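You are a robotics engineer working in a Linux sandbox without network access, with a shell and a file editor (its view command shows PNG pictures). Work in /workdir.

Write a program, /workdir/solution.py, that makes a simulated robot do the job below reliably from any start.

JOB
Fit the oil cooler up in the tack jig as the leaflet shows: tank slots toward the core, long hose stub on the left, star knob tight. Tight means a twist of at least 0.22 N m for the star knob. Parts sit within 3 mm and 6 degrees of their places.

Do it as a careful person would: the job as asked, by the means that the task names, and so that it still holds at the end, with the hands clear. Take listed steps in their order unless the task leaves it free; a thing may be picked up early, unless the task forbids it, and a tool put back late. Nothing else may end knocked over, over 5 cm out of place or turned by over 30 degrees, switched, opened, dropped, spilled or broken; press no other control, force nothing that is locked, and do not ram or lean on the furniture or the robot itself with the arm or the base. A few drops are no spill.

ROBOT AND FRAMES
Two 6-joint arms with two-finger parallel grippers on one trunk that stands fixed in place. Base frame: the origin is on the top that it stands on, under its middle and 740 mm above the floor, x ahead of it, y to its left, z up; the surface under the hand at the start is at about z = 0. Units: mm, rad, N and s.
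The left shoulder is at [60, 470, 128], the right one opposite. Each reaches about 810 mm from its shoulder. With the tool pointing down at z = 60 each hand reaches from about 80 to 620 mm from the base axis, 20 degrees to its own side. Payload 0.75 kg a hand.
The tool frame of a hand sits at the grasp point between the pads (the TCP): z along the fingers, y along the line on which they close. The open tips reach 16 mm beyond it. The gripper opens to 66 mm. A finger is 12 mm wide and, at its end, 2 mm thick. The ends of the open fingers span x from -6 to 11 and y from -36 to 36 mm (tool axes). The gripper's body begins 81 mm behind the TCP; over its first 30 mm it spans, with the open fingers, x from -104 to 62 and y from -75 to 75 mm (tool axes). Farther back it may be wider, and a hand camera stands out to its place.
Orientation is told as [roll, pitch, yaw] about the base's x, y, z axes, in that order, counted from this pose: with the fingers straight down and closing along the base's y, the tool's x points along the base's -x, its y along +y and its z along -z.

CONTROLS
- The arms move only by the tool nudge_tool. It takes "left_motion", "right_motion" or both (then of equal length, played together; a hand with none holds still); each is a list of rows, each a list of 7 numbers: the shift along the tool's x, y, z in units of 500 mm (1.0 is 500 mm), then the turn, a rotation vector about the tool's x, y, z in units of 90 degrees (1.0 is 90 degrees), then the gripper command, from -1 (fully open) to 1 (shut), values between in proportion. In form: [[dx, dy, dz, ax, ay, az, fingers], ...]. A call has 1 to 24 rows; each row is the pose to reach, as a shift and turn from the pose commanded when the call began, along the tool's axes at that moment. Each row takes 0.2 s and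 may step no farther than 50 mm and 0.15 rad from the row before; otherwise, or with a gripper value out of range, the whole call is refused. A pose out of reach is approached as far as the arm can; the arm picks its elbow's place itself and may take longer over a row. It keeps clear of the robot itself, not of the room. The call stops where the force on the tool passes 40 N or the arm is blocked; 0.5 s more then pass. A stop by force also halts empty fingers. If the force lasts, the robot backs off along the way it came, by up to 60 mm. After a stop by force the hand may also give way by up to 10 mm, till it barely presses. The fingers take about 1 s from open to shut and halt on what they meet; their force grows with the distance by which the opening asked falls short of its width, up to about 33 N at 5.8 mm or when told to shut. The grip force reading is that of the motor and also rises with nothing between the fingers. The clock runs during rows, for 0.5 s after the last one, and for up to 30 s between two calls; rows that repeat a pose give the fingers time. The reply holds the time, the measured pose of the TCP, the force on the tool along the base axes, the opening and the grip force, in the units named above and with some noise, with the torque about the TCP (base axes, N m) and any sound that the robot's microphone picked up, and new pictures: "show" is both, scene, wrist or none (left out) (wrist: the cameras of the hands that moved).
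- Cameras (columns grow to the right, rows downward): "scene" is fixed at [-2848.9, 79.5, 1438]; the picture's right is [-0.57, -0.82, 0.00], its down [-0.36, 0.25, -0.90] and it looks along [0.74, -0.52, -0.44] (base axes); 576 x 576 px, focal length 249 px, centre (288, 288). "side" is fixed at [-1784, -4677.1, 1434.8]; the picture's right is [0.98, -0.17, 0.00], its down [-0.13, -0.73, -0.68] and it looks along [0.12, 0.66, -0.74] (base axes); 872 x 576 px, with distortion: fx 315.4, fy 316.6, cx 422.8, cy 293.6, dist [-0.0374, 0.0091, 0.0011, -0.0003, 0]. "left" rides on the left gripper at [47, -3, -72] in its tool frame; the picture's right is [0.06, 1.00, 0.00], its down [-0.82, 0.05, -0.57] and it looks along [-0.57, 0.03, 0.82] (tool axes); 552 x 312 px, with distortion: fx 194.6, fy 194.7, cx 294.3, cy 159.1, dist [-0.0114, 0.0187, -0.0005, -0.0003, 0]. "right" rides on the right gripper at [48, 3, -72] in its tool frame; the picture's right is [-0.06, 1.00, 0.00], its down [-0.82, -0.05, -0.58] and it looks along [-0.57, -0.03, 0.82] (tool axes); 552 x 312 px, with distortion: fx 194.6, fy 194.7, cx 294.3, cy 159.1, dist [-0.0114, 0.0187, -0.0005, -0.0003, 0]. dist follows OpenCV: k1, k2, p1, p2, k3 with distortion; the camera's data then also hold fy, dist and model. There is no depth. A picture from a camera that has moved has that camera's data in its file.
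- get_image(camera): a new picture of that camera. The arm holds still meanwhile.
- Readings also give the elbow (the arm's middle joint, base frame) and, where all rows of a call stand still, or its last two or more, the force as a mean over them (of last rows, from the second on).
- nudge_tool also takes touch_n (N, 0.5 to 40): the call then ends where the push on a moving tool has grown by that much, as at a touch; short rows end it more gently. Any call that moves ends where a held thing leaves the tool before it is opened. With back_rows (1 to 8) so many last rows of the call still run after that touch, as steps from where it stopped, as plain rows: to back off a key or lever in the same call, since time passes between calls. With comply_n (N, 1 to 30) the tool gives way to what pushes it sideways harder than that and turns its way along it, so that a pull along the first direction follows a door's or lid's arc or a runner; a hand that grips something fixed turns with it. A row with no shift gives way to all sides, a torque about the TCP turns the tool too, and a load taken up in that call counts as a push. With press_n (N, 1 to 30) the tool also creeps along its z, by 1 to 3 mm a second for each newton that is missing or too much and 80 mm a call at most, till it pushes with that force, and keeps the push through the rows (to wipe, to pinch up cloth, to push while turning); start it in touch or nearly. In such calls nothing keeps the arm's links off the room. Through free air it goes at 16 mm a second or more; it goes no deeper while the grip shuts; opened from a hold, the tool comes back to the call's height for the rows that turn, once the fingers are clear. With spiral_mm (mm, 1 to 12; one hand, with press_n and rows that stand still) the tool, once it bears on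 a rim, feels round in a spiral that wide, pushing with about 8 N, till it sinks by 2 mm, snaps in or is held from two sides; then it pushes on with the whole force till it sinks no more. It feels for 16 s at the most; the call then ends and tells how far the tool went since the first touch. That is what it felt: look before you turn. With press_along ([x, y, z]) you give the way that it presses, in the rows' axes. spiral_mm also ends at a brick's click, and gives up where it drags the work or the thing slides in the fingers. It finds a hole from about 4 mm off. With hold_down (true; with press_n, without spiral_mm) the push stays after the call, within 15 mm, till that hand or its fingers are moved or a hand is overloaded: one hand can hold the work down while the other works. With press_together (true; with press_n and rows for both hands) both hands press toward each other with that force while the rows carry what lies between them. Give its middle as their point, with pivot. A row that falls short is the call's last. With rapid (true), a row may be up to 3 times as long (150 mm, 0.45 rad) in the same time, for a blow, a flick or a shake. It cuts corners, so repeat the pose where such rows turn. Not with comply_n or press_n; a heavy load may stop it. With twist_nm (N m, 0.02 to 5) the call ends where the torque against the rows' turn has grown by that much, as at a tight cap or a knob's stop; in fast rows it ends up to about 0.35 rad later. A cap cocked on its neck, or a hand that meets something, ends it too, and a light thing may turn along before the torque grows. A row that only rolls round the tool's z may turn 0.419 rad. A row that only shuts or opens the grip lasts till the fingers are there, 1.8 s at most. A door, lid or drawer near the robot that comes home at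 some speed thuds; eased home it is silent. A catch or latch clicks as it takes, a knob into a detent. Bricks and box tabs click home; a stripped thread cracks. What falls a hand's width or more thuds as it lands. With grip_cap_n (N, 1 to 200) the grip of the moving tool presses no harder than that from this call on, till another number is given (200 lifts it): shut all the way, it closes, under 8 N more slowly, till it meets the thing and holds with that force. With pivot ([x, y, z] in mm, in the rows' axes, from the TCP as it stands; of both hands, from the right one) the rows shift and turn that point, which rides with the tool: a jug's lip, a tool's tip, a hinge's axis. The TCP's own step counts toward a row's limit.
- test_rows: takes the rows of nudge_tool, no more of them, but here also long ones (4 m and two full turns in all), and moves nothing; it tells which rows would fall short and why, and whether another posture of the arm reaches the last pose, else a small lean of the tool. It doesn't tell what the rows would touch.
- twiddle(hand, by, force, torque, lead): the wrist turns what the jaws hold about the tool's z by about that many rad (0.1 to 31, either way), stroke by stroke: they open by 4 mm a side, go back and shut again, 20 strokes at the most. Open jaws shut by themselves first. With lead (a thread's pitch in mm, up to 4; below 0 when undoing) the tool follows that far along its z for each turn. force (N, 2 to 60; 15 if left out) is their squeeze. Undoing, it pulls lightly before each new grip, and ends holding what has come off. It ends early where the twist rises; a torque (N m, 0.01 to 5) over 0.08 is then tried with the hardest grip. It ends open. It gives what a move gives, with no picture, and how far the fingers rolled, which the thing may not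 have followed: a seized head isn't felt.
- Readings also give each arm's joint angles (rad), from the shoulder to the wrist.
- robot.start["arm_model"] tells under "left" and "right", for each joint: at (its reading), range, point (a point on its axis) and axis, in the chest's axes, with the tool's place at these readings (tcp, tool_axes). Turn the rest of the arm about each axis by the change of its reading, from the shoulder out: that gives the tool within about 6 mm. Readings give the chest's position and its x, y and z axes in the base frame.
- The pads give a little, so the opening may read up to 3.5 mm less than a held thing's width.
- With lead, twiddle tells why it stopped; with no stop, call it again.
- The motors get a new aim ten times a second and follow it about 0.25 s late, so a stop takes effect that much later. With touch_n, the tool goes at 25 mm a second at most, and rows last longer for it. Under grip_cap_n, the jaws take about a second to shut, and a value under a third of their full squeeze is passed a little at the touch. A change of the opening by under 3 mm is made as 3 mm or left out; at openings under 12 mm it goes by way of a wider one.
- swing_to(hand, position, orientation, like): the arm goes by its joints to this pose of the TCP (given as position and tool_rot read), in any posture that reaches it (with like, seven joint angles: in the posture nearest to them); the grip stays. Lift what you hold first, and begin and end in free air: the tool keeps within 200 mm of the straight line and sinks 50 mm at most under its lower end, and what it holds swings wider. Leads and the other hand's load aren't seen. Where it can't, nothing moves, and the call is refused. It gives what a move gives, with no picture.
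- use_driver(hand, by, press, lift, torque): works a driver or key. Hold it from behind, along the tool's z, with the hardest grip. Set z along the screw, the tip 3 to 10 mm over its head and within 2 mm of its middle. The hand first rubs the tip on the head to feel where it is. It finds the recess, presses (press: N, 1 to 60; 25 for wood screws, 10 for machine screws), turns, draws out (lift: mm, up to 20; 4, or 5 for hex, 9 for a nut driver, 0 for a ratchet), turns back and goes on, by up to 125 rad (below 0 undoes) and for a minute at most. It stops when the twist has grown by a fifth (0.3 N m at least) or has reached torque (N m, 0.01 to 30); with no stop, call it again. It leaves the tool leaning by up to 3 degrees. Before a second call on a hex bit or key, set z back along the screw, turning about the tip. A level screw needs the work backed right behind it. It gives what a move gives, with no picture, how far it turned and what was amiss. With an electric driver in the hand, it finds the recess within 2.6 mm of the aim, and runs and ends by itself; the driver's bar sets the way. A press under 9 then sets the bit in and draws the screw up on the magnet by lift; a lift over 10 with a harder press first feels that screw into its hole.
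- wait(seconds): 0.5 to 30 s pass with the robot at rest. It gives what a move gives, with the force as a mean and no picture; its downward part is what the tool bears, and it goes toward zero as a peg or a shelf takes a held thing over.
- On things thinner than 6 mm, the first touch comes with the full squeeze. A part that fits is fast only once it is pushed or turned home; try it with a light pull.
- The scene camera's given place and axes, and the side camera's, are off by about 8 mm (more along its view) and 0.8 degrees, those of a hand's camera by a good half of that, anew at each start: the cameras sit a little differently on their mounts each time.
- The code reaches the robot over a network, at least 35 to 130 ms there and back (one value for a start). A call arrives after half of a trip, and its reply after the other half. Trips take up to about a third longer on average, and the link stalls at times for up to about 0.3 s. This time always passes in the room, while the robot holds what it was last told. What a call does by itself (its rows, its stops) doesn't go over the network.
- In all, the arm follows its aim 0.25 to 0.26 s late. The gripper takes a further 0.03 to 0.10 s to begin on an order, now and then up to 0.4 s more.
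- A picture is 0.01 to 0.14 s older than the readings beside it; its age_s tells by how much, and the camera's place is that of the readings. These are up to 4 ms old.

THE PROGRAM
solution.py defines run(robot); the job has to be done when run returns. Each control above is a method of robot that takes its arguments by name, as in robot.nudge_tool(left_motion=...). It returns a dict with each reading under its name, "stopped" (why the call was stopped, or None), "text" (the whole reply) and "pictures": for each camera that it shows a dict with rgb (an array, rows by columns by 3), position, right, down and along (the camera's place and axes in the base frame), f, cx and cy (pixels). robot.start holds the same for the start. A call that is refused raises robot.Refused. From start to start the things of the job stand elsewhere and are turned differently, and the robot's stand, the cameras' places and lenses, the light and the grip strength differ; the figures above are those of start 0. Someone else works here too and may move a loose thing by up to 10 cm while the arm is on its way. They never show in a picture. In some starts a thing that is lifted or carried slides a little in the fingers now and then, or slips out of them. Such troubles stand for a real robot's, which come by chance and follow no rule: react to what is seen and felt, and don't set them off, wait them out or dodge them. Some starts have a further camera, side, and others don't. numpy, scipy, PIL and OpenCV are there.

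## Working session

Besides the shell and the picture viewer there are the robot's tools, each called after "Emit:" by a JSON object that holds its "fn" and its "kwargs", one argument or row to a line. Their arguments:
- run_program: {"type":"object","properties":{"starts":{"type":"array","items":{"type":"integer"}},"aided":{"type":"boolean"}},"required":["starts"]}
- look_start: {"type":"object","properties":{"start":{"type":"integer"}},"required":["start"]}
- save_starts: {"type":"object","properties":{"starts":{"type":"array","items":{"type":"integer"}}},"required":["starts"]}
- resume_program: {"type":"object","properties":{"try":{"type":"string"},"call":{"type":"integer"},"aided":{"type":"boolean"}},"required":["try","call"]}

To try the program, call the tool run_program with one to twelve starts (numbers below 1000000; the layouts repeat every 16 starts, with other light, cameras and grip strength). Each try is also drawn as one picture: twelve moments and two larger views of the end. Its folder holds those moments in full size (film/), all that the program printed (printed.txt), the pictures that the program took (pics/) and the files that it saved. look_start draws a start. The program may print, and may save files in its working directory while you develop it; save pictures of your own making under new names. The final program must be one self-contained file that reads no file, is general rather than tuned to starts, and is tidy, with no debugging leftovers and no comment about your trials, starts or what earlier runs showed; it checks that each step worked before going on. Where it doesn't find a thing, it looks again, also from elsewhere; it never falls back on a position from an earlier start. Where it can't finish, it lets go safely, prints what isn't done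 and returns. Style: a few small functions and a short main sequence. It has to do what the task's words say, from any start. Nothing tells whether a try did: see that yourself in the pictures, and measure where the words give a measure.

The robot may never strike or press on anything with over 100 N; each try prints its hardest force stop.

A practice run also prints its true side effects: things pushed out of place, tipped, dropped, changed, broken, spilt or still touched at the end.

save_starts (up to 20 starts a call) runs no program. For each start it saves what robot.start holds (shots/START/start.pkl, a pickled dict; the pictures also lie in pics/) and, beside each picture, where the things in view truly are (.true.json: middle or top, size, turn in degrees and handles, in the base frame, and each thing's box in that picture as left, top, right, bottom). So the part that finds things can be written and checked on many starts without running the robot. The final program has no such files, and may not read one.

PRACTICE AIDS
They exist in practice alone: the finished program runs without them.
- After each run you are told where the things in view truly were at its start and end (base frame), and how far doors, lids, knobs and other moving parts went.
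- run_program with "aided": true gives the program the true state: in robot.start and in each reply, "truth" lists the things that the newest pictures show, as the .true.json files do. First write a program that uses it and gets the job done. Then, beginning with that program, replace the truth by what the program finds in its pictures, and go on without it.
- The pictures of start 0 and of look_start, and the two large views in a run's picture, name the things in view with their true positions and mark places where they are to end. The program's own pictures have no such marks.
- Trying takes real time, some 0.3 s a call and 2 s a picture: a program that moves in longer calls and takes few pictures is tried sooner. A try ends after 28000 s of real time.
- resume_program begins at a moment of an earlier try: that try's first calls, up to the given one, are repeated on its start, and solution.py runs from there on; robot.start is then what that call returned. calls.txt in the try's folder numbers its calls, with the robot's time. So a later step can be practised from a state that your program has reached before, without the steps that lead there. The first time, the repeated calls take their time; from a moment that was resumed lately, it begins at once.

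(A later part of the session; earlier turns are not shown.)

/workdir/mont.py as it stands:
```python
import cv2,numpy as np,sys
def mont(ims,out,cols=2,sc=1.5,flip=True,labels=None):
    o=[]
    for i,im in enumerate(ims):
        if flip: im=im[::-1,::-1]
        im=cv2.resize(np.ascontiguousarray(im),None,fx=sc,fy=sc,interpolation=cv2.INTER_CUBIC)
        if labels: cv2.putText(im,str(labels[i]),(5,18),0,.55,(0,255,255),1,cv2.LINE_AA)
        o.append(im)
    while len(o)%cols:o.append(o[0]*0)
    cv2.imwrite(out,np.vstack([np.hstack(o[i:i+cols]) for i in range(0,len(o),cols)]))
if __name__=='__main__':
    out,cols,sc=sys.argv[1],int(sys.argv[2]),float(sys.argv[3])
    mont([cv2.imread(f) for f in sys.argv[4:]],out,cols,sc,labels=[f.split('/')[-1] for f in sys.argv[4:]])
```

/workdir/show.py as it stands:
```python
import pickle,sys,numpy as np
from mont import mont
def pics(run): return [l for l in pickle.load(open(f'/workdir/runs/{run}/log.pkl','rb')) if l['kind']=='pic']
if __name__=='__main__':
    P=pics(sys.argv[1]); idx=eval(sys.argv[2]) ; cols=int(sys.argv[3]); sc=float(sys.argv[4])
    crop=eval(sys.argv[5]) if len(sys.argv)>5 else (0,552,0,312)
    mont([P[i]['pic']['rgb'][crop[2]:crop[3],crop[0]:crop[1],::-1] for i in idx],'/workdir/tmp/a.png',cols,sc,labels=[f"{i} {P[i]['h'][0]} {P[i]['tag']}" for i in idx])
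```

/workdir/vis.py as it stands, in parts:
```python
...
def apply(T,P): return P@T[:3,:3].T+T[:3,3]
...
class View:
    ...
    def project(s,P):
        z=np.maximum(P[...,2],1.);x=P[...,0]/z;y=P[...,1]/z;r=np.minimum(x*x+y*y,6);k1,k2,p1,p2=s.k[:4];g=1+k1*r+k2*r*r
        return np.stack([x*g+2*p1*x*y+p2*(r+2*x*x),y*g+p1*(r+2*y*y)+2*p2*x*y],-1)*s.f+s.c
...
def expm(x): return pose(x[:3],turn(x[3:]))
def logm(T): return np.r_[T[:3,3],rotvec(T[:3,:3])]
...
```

View /workdir/tmp/a.png

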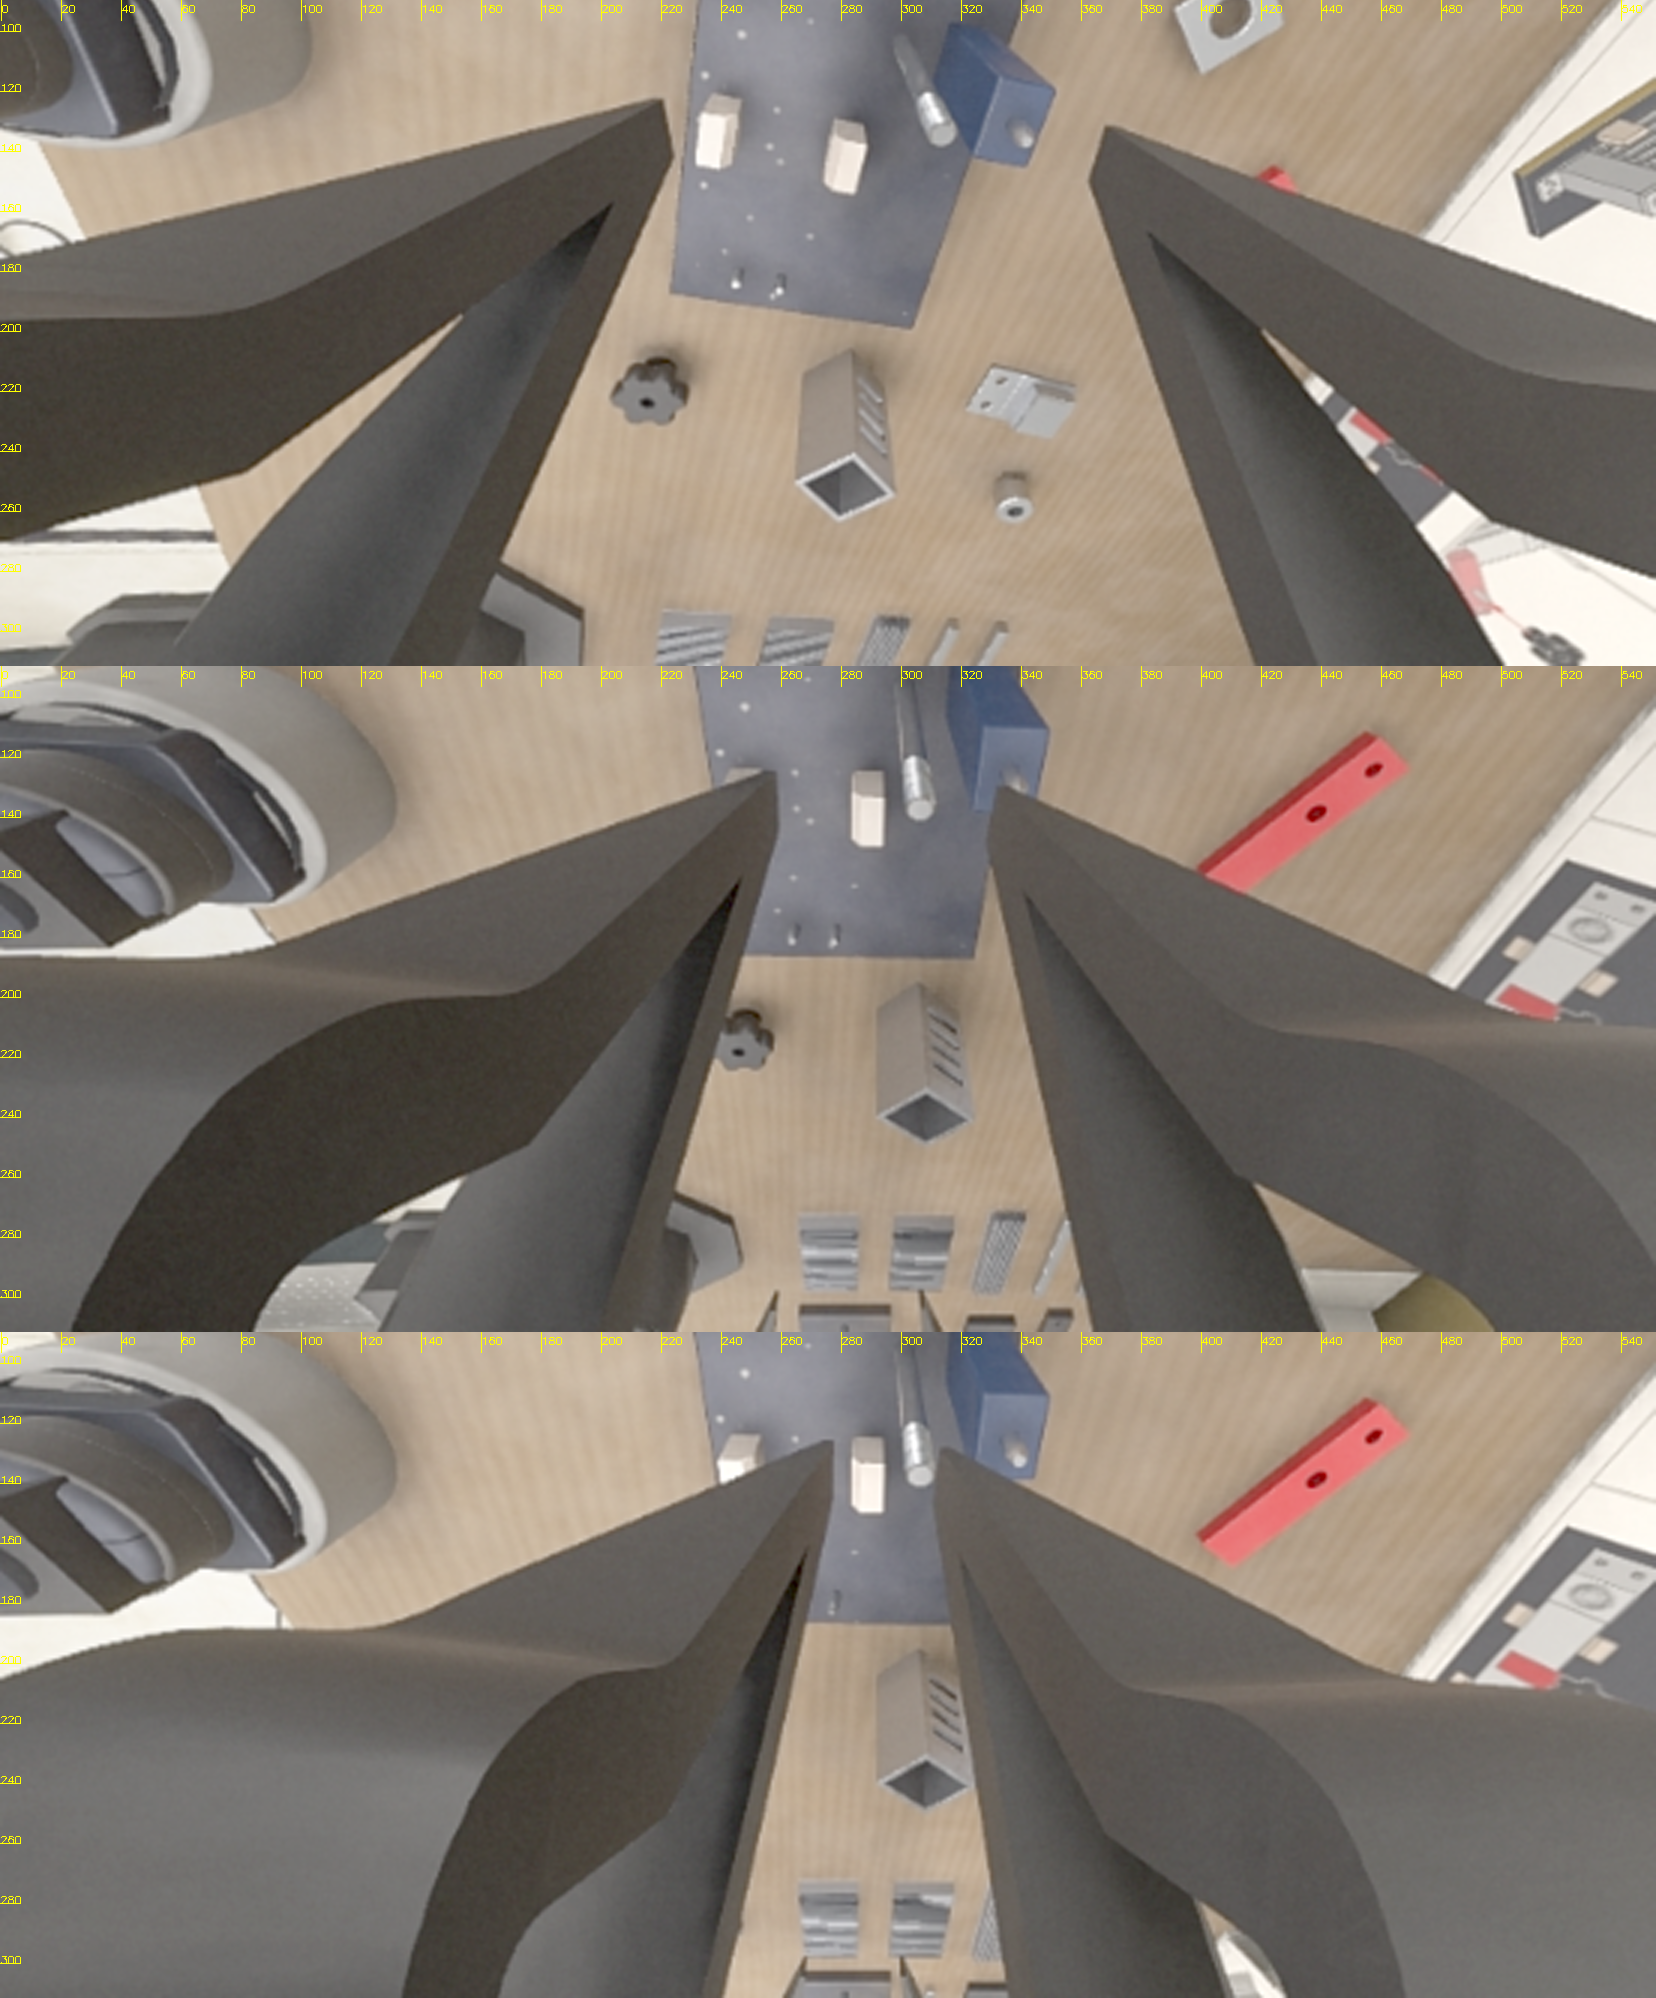

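```bash
cd /workdir; cat > m6.py <<'EOF'
from shapes import *
from show import *
import pickle,sys
from scipy.optimize import least_squares
np.set_printoptions(suppress=True,linewidth=200,precision=2)
D=pickle.load(open('tmp/D3.pkl','rb'));P=pics('007_start3');J=[p for p in P if p['tag'] in('jig','grip')]
for h in('left','right'):
  M0=expm(np.array([logm(inv(p['read'])@View(p['pic']).given) for p in P if p['h']==h]).mean(0))
  d=[(x,p) for x,p in zip(D,J) if x[0]==h and x[4]>.6]
  for mode in('read','given','joints','mean'):
    def res(x):
        r=[]
        for (_,read,given,cam,q,cmd,Hs,T),p in d:
            j=np.array(p['o'][h+'_joint angles'])[[0,1,3,4,5,6]]*([-1,1,1,-1,1,-1] if h=='left' else 1)
            qq={'read':ik(h,read),'given':ik(h,given@inv(M0)),'joints':j,'mean':(ik(h,read)+ik(h,given@inv(M0)))/2}[mode]
            E=inv(fk(h,qq+x[:6]/1000)@M0@expm(x[6:12]*[1,1,1,.001,.001,.001])@inv(M0))@cam@inv(M0)
            e=logm(E)*[1,1,1,1000,1000,1000];r+=list(e*[1,1,1,.2,.2,.2])
        return np.r_[r,x[:6]/50,x[6:9]/5,x[9:]/8]
    x=least_squares(res,np.zeros(12),loss='soft_l1').x;print(h,mode,x,res(x)[:-12].reshape(-1,6).std(0)*[1,1,1,5,5,5],(M0@expm(x[6:12]*[1,1,1,.001,.001,.001]))[:3,3])
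  for p in [p for p in P if p['h']==h][-14:]:
    j=np.array(p['o'][h+'_joint angles'])[[0,1,3,4,5,6]]*([-1,1,1,-1,1,-1] if h=='left' else 1)
    print(p['tag'],((ik(h,View(p['pic']).given@inv(M0))-ik(h,p['read']))*1000).round(1),((j-ik(h,p['read']))*1000).round(1),((ik(h,p['read'])-ik(h,p['cmd']))*1000).round(0),p['pic']['age_s'])
EOF
python3 m6.py
```

```text
left read [-10.11   4.16   9.07   9.67 -19.98  17.43   0.33  -3.1    5.04   2.68  -3.73  -1.97] [0.7  0.47 0.97 5.37 3.41 1.95] [ 47.18  -2.52 -64.75]
left given [ -8.91   2.65   9.78   9.54 -19.03  18.89   0.23  -3.24   5.45   2.71  -3.69  -1.89] [0.77 0.56 0.96 5.1  3.08 1.81] [ 47.05  -2.61 -64.33]
left joints [-10.02   2.85  11.44   9.8  -20.45  16.85   0.23  -2.96   5.04   1.94  -4.    -2.12] [0.74 0.56 0.96 5.48 3.58 1.93] [ 47.06  -2.6  -64.83]
left mean [ -9.51   3.41   9.42   9.6  -19.51  18.15   0.28  -3.17   5.25   2.7   -3.71  -1.93] [0.73 0.51 0.96 5.23 3.23 1.85] [ 47.11  -2.56 -64.54]
jig [-2.   1.7 -1.3  0.8  1.2 -3.1] [-0.7  0.9 -2.1 -0.3  0.8 -0.9] [ 1. -1. -9.  1. 10.  4.] 0.089
jig [-1.1 -0.5  1.2  0.5 -1.2 -1.3] [ 1.1  0.7  0.4 -1.5 -1.2  1.9] [ 3. 17. -1. 10.  5. -5.] 0.108
jig [-1.1  1.3 -0.8  0.5  0.6 -1.8] [ 0.2  0.9 -1.6  0.   1.2  0.7] [ 2. -1. -9. 11.  7. -0.] 0.088
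jig [-0.6  1.9 -2.7 -0.4  1.1 -1. ] [-0.3  2.4 -1.8  1.2  1.2  0.6] [ 1.  6. -4.  6. 10. -1.] 0.084
jig [-0.7 -0.5  1.9 -0.4 -2.   1.1] [ 0.4  2.1 -2.6  0.2  0.   0.8] [ -1.  21. -14.  18.  12.  -9.] 0.086
jig [-1.3  1.2 -2.   0.7  0.9 -2.6] [-0.9  0.9 -2.8  0.6 -0.1 -0.6] [ 7.  3. -2.  6. -2.  2.] 0.085
jig [-1.1  4.  -6.9  0.7  3.  -1. ] [-0.6  3.6 -5.5  1.6  2.2  0.6] [ 0. -2. 18.  4. -4.  2.] 0.095
jig [-1.2  2.  -3.9 -0.9  1.3 -0.8] [ 1.1  0.5 -2.8 -0.2 -0.9  1.1] [ -0.  37. -15.   8.   9.  -4.] 0.089
jig [-1.6  1.4 -1.6  0.7  0.4 -1.4] [-0.7  1.  -0.6  0.5 -0.9  1. ] [ -1.  27. -13.  13.   7.   2.] 0.113
jig [-1.   2.3 -3.8  0.2  1.1  0.1] [ 0.2  1.6 -2.2 -0.4  0.1  1.9] [ 8. 20. -7. 10.  3.  0.] 0.109
fingers [-0.7  3.  -4.2 -0.8  2.1  0.8] [ 0.6  2.9 -3.3 -1.2  2.   3.5] [-1.  9. -4.  6.  1. -0.] 0.091
fingers [-1.2  2.1 -3.7 -0.1  0.7  0.2] [-0.2  1.1 -2.2 -0.4  0.9  2.7] [-1. 10. -3.  5.  3.  1.] 0.088
fingers [-1.4  2.1 -3.6 -0.2  1.   0. ] [-0.3  1.5 -3.  -0.4  1.4  2.6] [-0. 10. -2.  5.  2.  1.] 0.095
fingers [-1.3  2.6 -4.4 -0.2  1.3 -0. ] [-0.3  2.5 -3.  -0.4  1.4  2.6] [-0. 10. -2.  5.  2.  1.] 0.105
right read [ 20.96   5.63  -6.42 -44.4  -10.72  46.52  -0.03   5.09   4.9   -5.35  -9.23  -3.45] [0.3  0.26 0.2  2.58 2.7  1.26] [ 40.45   2.24 -71.11]
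right given [ 23.68   6.32  -7.15 -44.12 -10.95  48.98  -0.1    5.24   4.85  -5.57  -9.84  -3.55] [0.31 0.32 0.2  3.18 2.66 1.48] [ 40.36   2.17 -71.24]
right joints [ 21.21   3.61  -3.94 -44.34 -11.32  47.17  -0.08   4.96   4.87  -6.07  -9.76  -3.56] [0.26 0.34 0.46 2.77 2.89 1.57] [ 40.57   2.2  -71.05]
right mean [ 22.32   5.97  -6.79 -44.26 -10.83  47.75  -0.07   5.16   4.87  -5.46  -9.54  -3.51] [0.29 0.28 0.2  2.87 2.67 1.36] [ 40.41   2.21 -71.17]
jig [-2.5 -1.7  2.8 -0.4 -1.  -1.6] [-0.1  2.5 -1.9 -1.2  1.6  0.4] [-1. 11. -2.  1.  0. -6.] 0.111
jig [-3.3 -0.7  0.7  2.3 -1.8 -4.3] [-0.8  2.1 -3.   1.3 -0.1 -1.9] [ 1.  9. -3. -2.  6. -4.] 0.102
jig [-2.1 -1.5  2.8 -0.6 -1.6 -1.4] [ 0.2  1.1 -2.6 -0.6  1.4 -0.3] [ 5. -9. 10. -2. -2.  2.] 0.116
jig [-2.3 -2.   3.9  0.1 -2.6 -1.9] [-0.8  2.1 -3.7  2.2  0.9 -0.7] [ 3. 16.  5. -7. -1. -2.] 0.091
jig [-3.  -0.1  0.1 -0.1 -0.2 -3.5] [-1.2  0.7 -1.4  0.5 -0.9 -1.7] [ 1. 17. -8. -1.  3. -4.] 0.114
jig [-2.5 -0.4  1.2 -0.2 -0.7 -2.8] [-1.3  3.7 -3.5 -0.2  0.5 -0.2] [  6. -25.  34.   3. -15.   0.] 0.084
jig [-3.  -2.3  3.3  0.  -1.7 -3. ] [-0.3  0.7 -0.7  0.1 -1.8 -2. ] [ -1.  23. -15.  -2.   8.  -8.] 0.097
grip [-3.5 -1.1 -1.1 -4.1  2.3  1.8] [-0.4 -0.3 -2.  -2.3  0.5  3.2] [-3.  4.  1. 10.  9. -9.] 0.087
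grip [-3.4 -2.2 -0.1 -4.2  1.7  1.8] [-0.4 -0.3 -2.  -2.3  0.5  3.2] [-3.  4.  1. 10.  9. -9.] 0.094
grip [-3.3 -3.8  0.8 -4.7  1.1  2.1] [-0.4 -0.3 -2.  -2.3  0.5  3.2] [-3.  4.  1. 10.  9. -9.] 0.115
fingers [-2.   2.5 -2.9 -2.   2.8  0.6] [ 1.3  1.8 -1.4 -2.2  0.4  2.5] [-5. -2.  5.  6. 12. -5.] 0.089
fingers [-4.6  1.1 -2.  -1.6  3.8 -0.6] [ 0.4  0.6 -1.5 -1.  -0.5 -0.2] [-4. -3.  5.  7.  3. -8.] 0.095
fingers [-4.8  1.5 -2.1 -1.5  4.5 -1. ] [ 0.1  1.6 -1.5 -1.1 -0.1 -0.3] [-4. -4.  6.  7.  3. -7.] 0.116
fingers [-3.4  2.7 -4.  -3.3  4.4  1.6] [ 1.3  1.5 -3.2 -3.2 -0.3  2.3] [-5. -4.  8.  7.  6. -7.] 0.103
```

```bash
cd /workdir; cat > m8.py <<'EOF'
from shapes import *
from show import *
from scipy.optimize import least_squares
P=pics('007_start3')
np.set_printoptions(suppress=True,linewidth=200,precision=2)
M0={h:expm(np.array([logm(inv(p['read'])@View(p['pic']).given) for p in P if p['h']==h]).mean(0)) for h in('left','right')}
k=np.array([1,1,1,.001,.001,.001])
M={'left':M0['left']@expm(k*[0.3,-3.1,5.2,2.7,-3.7,-1.9]),'right':M0['right']@expm(k*[-.07,5.16,4.87,-5.5,-9.5,-3.5])}
v=View(P[37]['pic']);W=[65.9,33.1,16.0]
pts={'p1':([(662,99),(775,104),(833,109)],[(1106,126),(1000,118),(942,115)]),
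'p2':([(672,155),(779,162),(833,165)],[(1090,180),(986,176),(934,172)]),
'p3':([(613,203),(741,211),(808,216)],[(1149,233),(1024,226),(960,222)]),
'p4':([(245,472),(527,481),(667,483)],[(1490,520),(1238,508),(1104,502)]),
'p5':([(250,310),(525,326),(668,332)],[(1500,368),(1256,358),(1124,352)]),
'p6':([None,(260,284),(410,288)],[None,(1540,348),(1395,345)]),
'far':([(482,600),(672,620),(720,640)],[(1246,640),(1090,640),(1010,650)])}
for n,(A,B) in pts.items():
    def res(x):
        r=[]
        for s,O in((-1,A),(1,B)):
            for w,o in zip(W,O):
                if o: r+=list(v.project(apply(inv(M['left']),np.array([x[0],s*(w/2+x[1]),x[2]])))-(np.array(o)/3+[-.33,89.67]))
        return r
    s=least_squares(res,[0,0,0]);print(n,s.x,np.abs(s.fun).max().round(1))
pickle.dump((M0,M),open('tmp/M3.pkl','wb'))
EOF
python3 m8.py;  python3 show.py 007_start3 "[86,87,88,92]" 4 3.5 "(240,370,130,300)"
```

```text
p1 [ 9.21  0.06 14.18] 0.8
p2 [-0.16 -0.22 13.53] 0.7
p3 [ 2.76  1.77 -3.77] 0.6
p4 [ 10.93   6.05 -44.61] 1.0
p5 [ 18.66   6.8  -38.85] 1.2
p6 [ 23.82  18.72 -41.65] 8.0
far [-23.1    6.03 -40.36] 8.9
```

View /workdir/tmp/a.png

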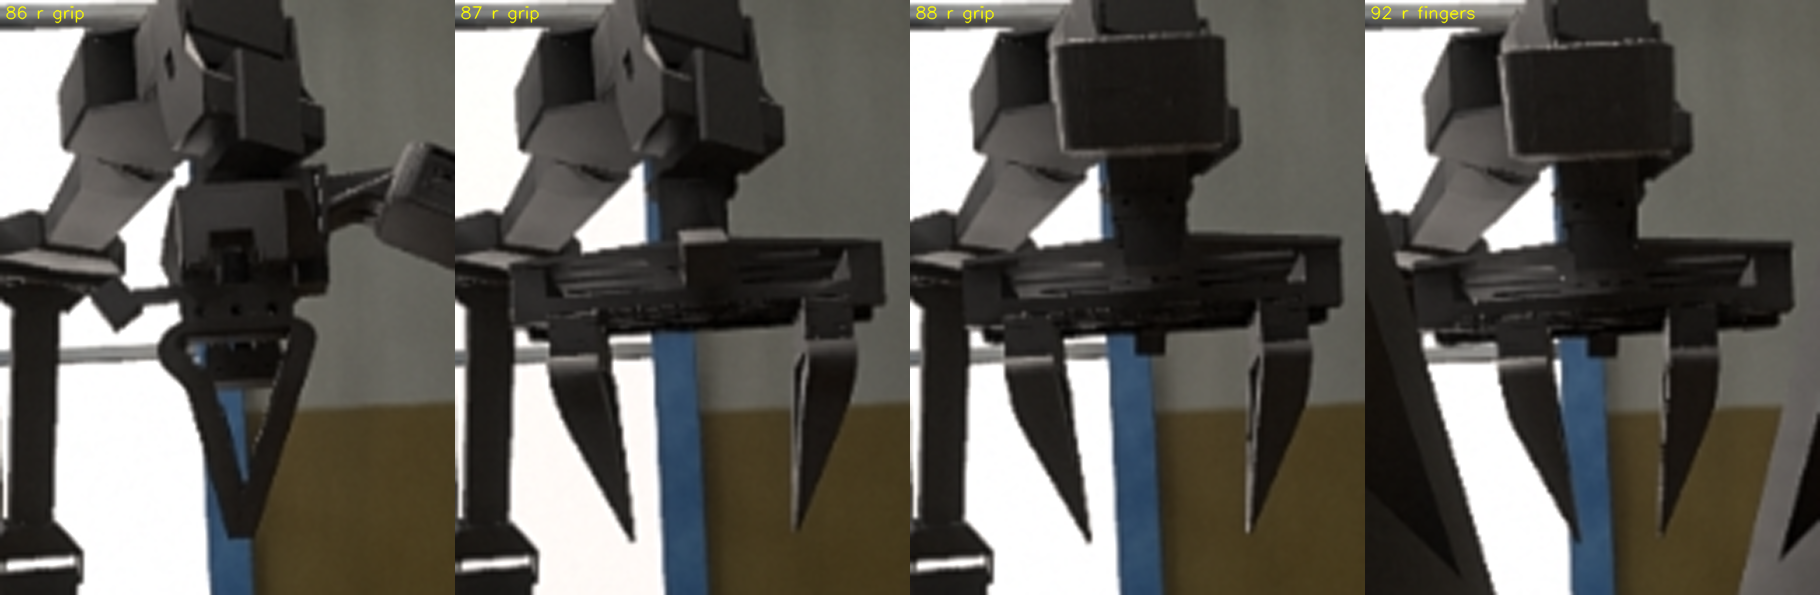

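```bash
cd /workdir; ls; cat kin.py; cat vis.py; cat shapes.py
```

```text
__pycache__
ba.py
kin.py
m1.py
m2.py
m3.py
m4.py
m5.py
m6.py
m7.py
m8.py
mont.py
pics
runs
shapes.py
shots
show.py
solution.py
start0
tmp
vis.py
import numpy as np
from scipy.spatial.transform import Rotation
DOWN = np.diag([-1.0, 1.0, -1.0])
UPPER_ARM, UPPER_BEND, FOREARM, HAND = 305.94, np.arctan(0.2), 300.0, 199.7
FLANGE = np.array([[0.0, 0, 1], [0, 1, 0], [-1, 0, 0]])
LOW = np.array([-3.05, -1.81, 0.035, -3.05, -1.83, -3.05])
HIGH = np.array([3.05, 1.22, 3.10, 3.05, 2.199, 3.05])
def pose(p=(0,0,0), R=None):
    T=np.eye(4);T[:3,3]=p
    if R is not None: T[:3,:3]=R
    return T
def turn(v): return Rotation.from_rotvec(v).as_matrix()
def rotvec(R): return Rotation.from_matrix(R).as_rotvec()
def rx(a): c,s=np.cos(a),np.sin(a); return np.array([[1,0,0],[0,c,-s],[0,s,c]])
def ry(a): c,s=np.cos(a),np.sin(a); return np.array([[c,0,s],[0,1,0],[-s,0,c]])
def rz(a): c,s=np.cos(a),np.sin(a); return np.array([[c,-s,0],[s,c,0],[0,0,1]])
inv=np.linalg.inv
def rpy(r): return Rotation.from_euler('xyz',r).as_matrix()@DOWN
SH={'left':np.array([60,470,128.]),'right':np.array([60,-470,128.])}
def chain(h,q):
    R1=rz(q[0]);R2=R1@ry(q[1]);R3=R2@ry(q[2]-np.pi/2);R4=R3@rx(q[3]);R5=R4@ry(q[4]);R6=R5@rx(q[5])
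    s=SH[h];e=s+R2@[60,0,300];w=e+R3[:,0]*FOREARM
    axes=np.array([[0,0,1],R1[:,1],R1[:,1],R3[:,0],R4[:,1],R5[:,0]])
    return pose(w+R6[:,0]*HAND,R6@FLANGE),axes,np.array([s,s,e,w,w,w])
def fk(h,q): return chain(h,q)[0]
def ik(h,T):
    w=T[:3,3]-HAND*T[:3,2]-SH[h]
    az=np.arctan2(w[1],w[0]);r=np.hypot(w[0],w[1]);d=np.linalg.norm(w)
    if d>UPPER_ARM+FOREARM-.5: return None
    a=np.arccos((UPPER_ARM**2+d*d-FOREARM**2)/(2*UPPER_ARM*d))
    b=np.arccos((UPPER_ARM**2+FOREARM**2-d*d)/(2*UPPER_ARM*FOREARM))
    q2=np.arctan2(r,w[2])-a-UPPER_BEND;q3=np.pi-b+UPPER_BEND
    M=(rz(az)@ry(q2+q3-np.pi/2)).T@T[:3,:3]@FLANGE.T
    return np.array([az,q2,q3,np.arctan2(M[1,0],-M[2,0]),np.arccos(np.clip(M[0,0],-1,1)),np.arctan2(M[0,1],M[0,2])])
def reach(h,T,m=.06):
    q=ik(h,T)
    return q is not None and q[2]>.45 and (q>LOW+m).all() and (q<HIGH-m).all() and q[4]>.15
def between(A,B,k):
    return pose(A[:3,3]+(B[:3,3]-A[:3,3])*k,A[:3,:3]@turn(rotvec(A[:3,:3].T@B[:3,:3])*k))
LOG=[]
class Arm:
    def __init__(s,robot,h):
        s.r=robot;s.h=h;s.g=-1;s.take(robot.start);s.cmd=s.read.copy()
    def take(s,o):
        s.o=o;s.read=pose(o[s.h+'_position'],rpy(o[s.h+'_tool_rot']))
    def play(s,poses,g=None,**kw):
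        if g is not None: s.g=g
        out=[];last=s.cmd
        for P in poses:
            D=inv(last)@P;n=int(max(np.linalg.norm(D[:3,3])/48,np.linalg.norm(rotvec(D[:3,:3]))/.145))+1
            out+=[between(last,P,k/n) for k in range(1,n+1)];last=P
        poses=out
        for i in range(0,len(poses),24):
            part=poses[i:i+24];rows=[]
            for P in part:
                D=inv(s.cmd)@P
                rows.append([*(D[:3,3]/500),*(rotvec(D[:3,:3])/(np.pi/2)),s.g])
            o=s.r.nudge_tool(**{s.h+'_motion':[[float(x) for x in r] for r in rows]},**kw)
            s.take(o);s.cmd=part[-1].copy()
            extra=[l for l in o['text'].split('\n') if not l.startswith(('t:','left_','right_','chest','left joints','right joints'))]
            if extra: print('  note',extra)
            LOG.append(dict(kind='move',h=s.h,cmd=s.cmd.copy(),read=s.read.copy(),o={k:v for k,v in o.items() if k!='pictures'}))
            if o['stopped']:
                s.cmd=s.read.copy();break
        return o
    def line(s,T,g=None,step=35,hold=1,**kw):
        D=inv(s.cmd)@T
        n=int(max(np.linalg.norm(D[:3,3])/step,np.linalg.norm(rotvec(D[:3,:3]))/.13))+1
        return s.play([between(s.cmd,T,k/n) for k in range(1,n+1)]+[T]*hold,g,**kw)
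    def joints(s,T,g=None,hold=1):
        a,b=ik(s.h,s.cmd),ik(s.h,T)
        n=1
        while True:
            P=[fk(s.h,a+(b-a)*k/n) for k in range(n+1)]
            Ds=[inv(x)@y for x,y in zip(P,P[1:])]
            if all(np.linalg.norm(D[:3,3])<42 and np.linalg.norm(rotvec(D[:3,:3]))<.14 for D in Ds):break
            n+=1
        return s.play(P[1:]+[T]*hold,g)
    def pic(s,tag=''):
        o=s.r.get_image(camera=s.h)
        LOG.append(dict(kind='pic',h=s.h,tag=tag,cmd=s.cmd.copy(),read=s.read.copy(),o=s.o,pic=o['pictures'][s.h],truth=o.get('truth')));return o
import numpy as np, cv2
from scipy.spatial import ConvexHull
from kin import *
def apply(T,P): return P@T[:3,:3].T+T[:3,3]
class Shape:
    def __init__(s): s.lines=[];s.rings=[];s.solids=[];s.rods=[]
    def line(s,a,b,w=1): s.lines.append((np.array(a,float),np.array(b,float),w));return s
    def loop(s,P,w=1):
        for a,b in zip(P,np.roll(P,-1,0)): s.line(a,b,w)
        return s
    def solid(s,P): s.solids.append(np.unique(ConvexHull(P).equations.round(6),axis=0));return s
    def ring(s,x,y,z,r,w=1,a0=0,a1=2*np.pi): s.rings.append((x,y,z,r,w,a0,a1));return s
    def prism(s,A,B,top=1,bottom=1,side=1,solid=True):
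        if top:s.loop(B,top)
        if bottom:s.loop(A,bottom)
        if side:
            for a,b in zip(A,B):s.line(a,b,side)
        return s.solid(np.vstack([A,B])) if solid else s
    def rod(s,x,y,z0,z1,r,w=1,solid=True,r1=None):
        if w:s.rods.append((x,y,z0,z1,r,w))
        return s.solid(np.vstack([circle(x,y,z0,r),circle(x,y,z1,r1 or r)])) if solid else s
    def samples(s,eye,step=2.,like=None):
        P=[];D=[];W=[];counts=[];it=iter(like) if like else None
        L=list(s.lines)
        for x,y,z0,z1,r,w in s.rods:
            v=eye[:2]-[x,y];d=max(np.hypot(*v),r*1.01);a=np.arctan2(v[1],v[0]);b=np.arccos(r/d)
            for t in(a-b,a+b): L.append((np.array([x+r*np.cos(t),y+r*np.sin(t),z0]),np.array([x+r*np.cos(t),y+r*np.sin(t),z1]),w))
        if L:
            A=np.array([l[0] for l in L]);B=np.array([l[1] for l in L])-A;l=np.linalg.norm(B,axis=1)
            n=np.array([next(it) for _ in L]) if it else np.maximum(1,(l/step).astype(int));counts+=list(n)
            i=np.repeat(np.arange(len(L)),n);t=(np.arange(len(i))-(np.cumsum(n)-n)[i]+.5)/n[i]
            P.append(A[i]+t[:,None]*B[i]);D.append((B/l[:,None])[i]);W.append(np.array([l[2] for l in L],float)[i])
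        for x,y,z,r,w,a0,a1 in s.rings:
            n=next(it) if it else max(int(10*(a1-a0)/6.28),int(r*(a1-a0)/step));counts.append(n)
            t=a0+(np.arange(n)+.5)/n*(a1-a0);c,sn=np.cos(t),np.sin(t)
            P.append(np.c_[x+r*c,y+r*sn,z+0*t]);D.append(np.c_[-sn,c,0*t]);W.append(np.full(n,w))
        return np.vstack(P),np.vstack(D),np.concatenate(W),counts
    def hides(s,eye,P,slack=.25):
        if not s.solids or not len(P): return np.zeros(len(P),bool)
        E=np.vstack(s.solids);first=np.cumsum([0]+[len(e) for e in s.solids[:-1]])
        a=(E[:,:3]@eye+E[:,3]+slack).astype(np.float32);b=(E[:,:3]@(P-eye).T).astype(np.float32)+np.float32(1e-9)
        t=-a[:,None]/b
        return (np.maximum.reduceat(t*(b<0),first)<np.minimum(np.minimum.reduceat(np.where(b>0,t,np.float32(1)),first),1)).any(0)
def rect(x0,x1,y0,y1,z): return np.array([[x0,y0,z],[x1,y0,z],[x1,y1,z],[x0,y1,z]],float)
def circle(x,y,z,r,n=12):
    t=np.arange(n)*2*np.pi/n;return np.c_[x+r*np.cos(t),y+r*np.sin(t),z+0*t]
class View:
    def __init__(s,pic,lin=False):
        s.rgb=pic['rgb'];s.img=pic['rgb'].astype(np.float32)
        if lin: s.img=255*(s.img/255)**2.2
        s.f=np.array([pic['f'],pic.get('fy',pic['f'])]);s.c=np.array([pic['cx'],pic['cy']])-.5*CEN;s.k=pic['dist']
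        s.given=pose(pic['position'],Rotation.from_matrix(np.array([pic['right'],pic['down'],pic['along']]).T).as_matrix())
        s.free=np.ones(s.rgb.shape[:2],bool)
    def project(s,P):
        z=np.maximum(P[...,2],1.);x=P[...,0]/z;y=P[...,1]/z;r=np.minimum(x*x+y*y,6);k1,k2,p1,p2=s.k[:4];g=1+k1*r+k2*r*r
        return np.stack([x*g+2*p1*x*y+p2*(r+2*x*x),y*g+p1*(r+2*y*y)+2*p2*x*y],-1)*s.f+s.c
    def rays(s,uv):
        K=np.array([[s.f[0],0,s.c[0]],[0,s.f[1],s.c[1]],[0,0,1]])
        n=cv2.undistortPoints(np.array(uv,float).reshape(-1,1,2),K,np.array(s.k)).reshape(-1,2);return np.c_[n,np.ones(len(n))]
    def inside(s,uv,m=3):
        h,w=s.free.shape;ok=(uv[...,0]>m)&(uv[...,0]<w-1-m)&(uv[...,1]>m)&(uv[...,1]<h-1-m)
        return ok&s.free[np.clip(uv[...,1]+.5,0,h-1).astype(int),np.clip(uv[...,0]+.5,0,w-1).astype(int)]
    def maps(s):
        if not hasattr(s,'_m'):
            im=cv2.GaussianBlur(s.img,(0,0),.7);gx=cv2.Sobel(im,-1,1,0)/8;gy=cv2.Sobel(im,-1,0,1)/8
            xx,yy,xy=(gx*gx).sum(2),(gy*gy).sum(2),(gx*gy).sum(2);M=[]
            for k in range(8):
                c,n=np.cos(k*np.pi/8),np.sin(k*np.pi/8);al=xx*c*c+yy*n*n+2*xy*c*n;e=np.maximum(al-3*(xx+yy-al),0)
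                m=cv2.GaussianBlur((e/(e+36)*s.free).astype(np.float32),(0,0),1.2);M.append(np.pad(m,PAD))
            s._m=np.array(M)
        return s._m
    def edges(s,uv,n,r):
        o=np.arange(-r-1,r+1.01,.5);t=np.c_[-n[:,1],n[:,0]];prof=0
        for k in(-1.,0,1.):
            g=(uv[:,None]+k*t[:,None]+o[None,:,None]*n[:,None]).astype(np.float32)
            prof=prof+cv2.remap(s.img,g[...,0],g[...,1],cv2.INTER_CUBIC,borderMode=cv2.BORDER_REPLICATE)/3
        d=prof[:,2:]-prof[:,:-2];m=np.linalg.norm(d,axis=2);o=o[2:-2]
        a,b,c=m[:,:-2],m[:,1:-1],m[:,2:]
        sc=np.where((b>=a)&(b>c),b,0)*np.exp(-.5*(o/(.7*r))**2);i=sc.argmax(1);j=np.arange(len(i))
        a,b,c=a[j,i],b[j,i],c[j,i]
        off=o[i]+.25*(a-c)/np.minimum(a-2*b+c,-1e-6)
        return np.where(sc[j,i]>0,off,0),np.where(sc[j,i]>0,b,0),d[j,i+1].sum(1)
CEN=1
def seen(view,shape,T,step=2.):
    eye=inv(T)[:3,3];P,D,W,counts=shape.samples(eye,step)
    Q=apply(T,P);uv=view.project(Q);t=view.project(Q+.1*D@T[:3,:3].T)-uv;l=np.linalg.norm(t,axis=1)+1e-9
    n=np.c_[t[:,1],-t[:,0]]/l[:,None]
    ok=view.inside(uv)&(Q[:,2]>15);i=np.flatnonzero(ok);ok[i]=~shape.hides(eye,P[i])
    return P,uv,n,W*np.minimum(1,l*10*step/2),ok,counts
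def expm(x): return pose(x[:3],turn(x[3:]))
def logm(T): return np.r_[T[:3,3],rotvec(T[:3,:3])]
def jac(view,T,P,n):
    Q=apply(T,P);nf=n*view.f/Q[:,2:]
    g=np.c_[nf,-(nf*Q[:,:2]).sum(1)/Q[:,2]]@T[:3,:3]
    return np.c_[g,np.cross(P,g)]
def fit(view,shape,T,sig,ranges=(8,6,4,3,2,2),step=2.):
    T0=T.copy();L=np.diag(1/np.array(sig)**2)
    for r in ranges:
        P,uv,n,W,ok,_=seen(view,shape,T,step);P,uv,n,W=P[ok],uv[ok],n[ok],W[ok]
        if len(P)<8: return T,0,None
        off,m,_=view.edges(uv,n,r);tgt=uv+off[:,None]*n;w0=W*m*m/(m*m+100)
        for it in range(4):
            e=((tgt-view.project(apply(T,P)))*n).sum(1);w=w0/(1+(e/(.25*r))**2)**2;J=jac(view,T,P,n)
            H=J.T@(J*w[:,None])+L
            T=T@expm(np.linalg.solve(H,J.T@(w*e)-L@logm(inv(T0)@T)))
    return T,w.sum()/W.sum(),H
def draw(view,items,sc=3,box=None,step=1.):
    im=cv2.resize(view.rgb[...,::-1].copy(),None,fx=sc,fy=sc,interpolation=cv2.INTER_CUBIC)
    for k,(shape,T) in enumerate(items):
        P,uv,n,W,ok,_=seen(view,shape,T,step)
        for u in (uv[ok]+.5)*sc-.5: cv2.circle(im,(int(u[0]*16),int(u[1]*16)),10,[(0,255,0),(255,0,255),(255,255,0),(0,255,255)][k%4],-1,cv2.LINE_8,4)
    if box is not None: im=im[box[2]*sc:box[3]*sc,box[0]*sc:box[1]*sc]
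    return im

PAD=40
def shifts(view,shape,T,r,step=3.):
    P,uv,n,W,ok,_=seen(view,shape,T,step);uv,n,W=uv[ok],n[ok],W[ok]
    if len(uv)<8: return 0,T
    k=np.round(np.arctan2(n[:,1],n[:,0])/np.pi*8).astype(int)%8;u,v=(np.round(uv).astype(int)+PAD-r).T
    win=np.lib.stride_tricks.sliding_window_view(view.maps(),(2*r+1,2*r+1),(1,2))
    S=np.tensordot(W,win[k,v,u],1)/W.sum();dy,dx=np.unravel_index(S.argmax(),S.shape)
    c=uv.mean(0);a,b=view.rays([c,c+[dx-r,dy-r]]);a/=np.linalg.norm(a);b/=np.linalg.norm(b)
    return S.max(),pose(R=turn(np.cross(a,b)))@T
def search(view,shape,Ts,r,sig,keep=3,step=2.):
    C=sorted((shifts(view,shape,T,r) for T in Ts),key=lambda c:-c[0])[:keep]
    return max((fit(view,shape,T,sig,(5,4,3,2,2),step) for _,T in C),key=lambda f:f[1])
from vis import *
def jig():
    s=Shape();s.prism(rect(-45,90,-155,155,0),rect(-45,90,-155,155,11.8),side=0,bottom=.3)
    prof=[(20.7,12),(34.5,12),(34.5,38.1),(24.7,38.1),(20.7,32.2)]
    for a in(1,-1):
        for b in(1,-1):
            s.prism(np.array([[a*x,b*40.2,z] for x,z in prof]),np.array([[a*x,b*63.9,z] for x,z in prof]))
            s.rod(a*11,b*133,12,21,3,.5,False).ring(a*11,b*133,24.3,1.6,.5)
    s.prism(rect(60.4,79.8,-13.7,13.7,12),rect(60.4,79.8,-13.7,13.7,98))
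    s.rod(42,0,12,121,4).ring(42,0,122.5,3)
    s.rod(70,0,98,109,3).ring(70,0,112.4,1.6)
    return s
def foot():
    s=Shape();s.prism(rect(-31,31,-20,20,0),rect(-31,31,-20,20,3.7),bottom=0,side=0)
    s.prism(rect(-27.7,1.6,-16.7,16.7,4),rect(-27.7,1.6,-16.7,16.7,13.7),top=.3,bottom=0,side=0)
    s.prism(rect(-27.7,1.6,-16.7,16.7,13.7),rect(-26.3,.2,-15.3,15.3,16.1),bottom=0,side=0)
    return s.ring(21,11,3.7,3.7,2).ring(21,-11,3.7,3.7,2)
def lid():
    return Shape().prism(rect(-18,18,-20,20,6),rect(-18,18,-20,20,12),bottom=.2,side=0).ring(0,0,12,10.1)
def tank():
    return Shape().prism(rect(-18,18,-20,20,0),rect(-18,18,-20,20,76),bottom=.4,side=.3).loop(rect(-15.3,15.3,-17.3,17.3,76))
def core():
    return Shape().prism(rect(-80,80,-20,20,0),rect(-80,80,-20,20,86),bottom=.3,side=.3)
def strap():
    return Shape().prism(rect(-13,13,-47,47,0),rect(-13,13,-47,47,10),side=.3,bottom=.5).ring(0,9,10,4.75,2).ring(0,37,10,3.75,2)
def stub():
    return Shape().ring(0,0,44,6).ring(0,0,44,8.9).ring(0,0,11.3,13).rod(0,0,11.3,42,9.4,.3)
def boss():
    return Shape().ring(0,0,24,6.1).ring(0,0,24,12.2).rod(0,0,8,23,13,.2).ring(0,0,8,13,.2)
def knob():
    s=Shape().ring(0,0,27,4,2)
    for k in range(6):
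        a=k*np.pi/3;s.ring(15*np.cos(a),15*np.sin(a),26.5,5.8,1,a-1.4,a+1.4).ring(0,0,26.5,16,1,a+.4,a+.65)
    return s
```

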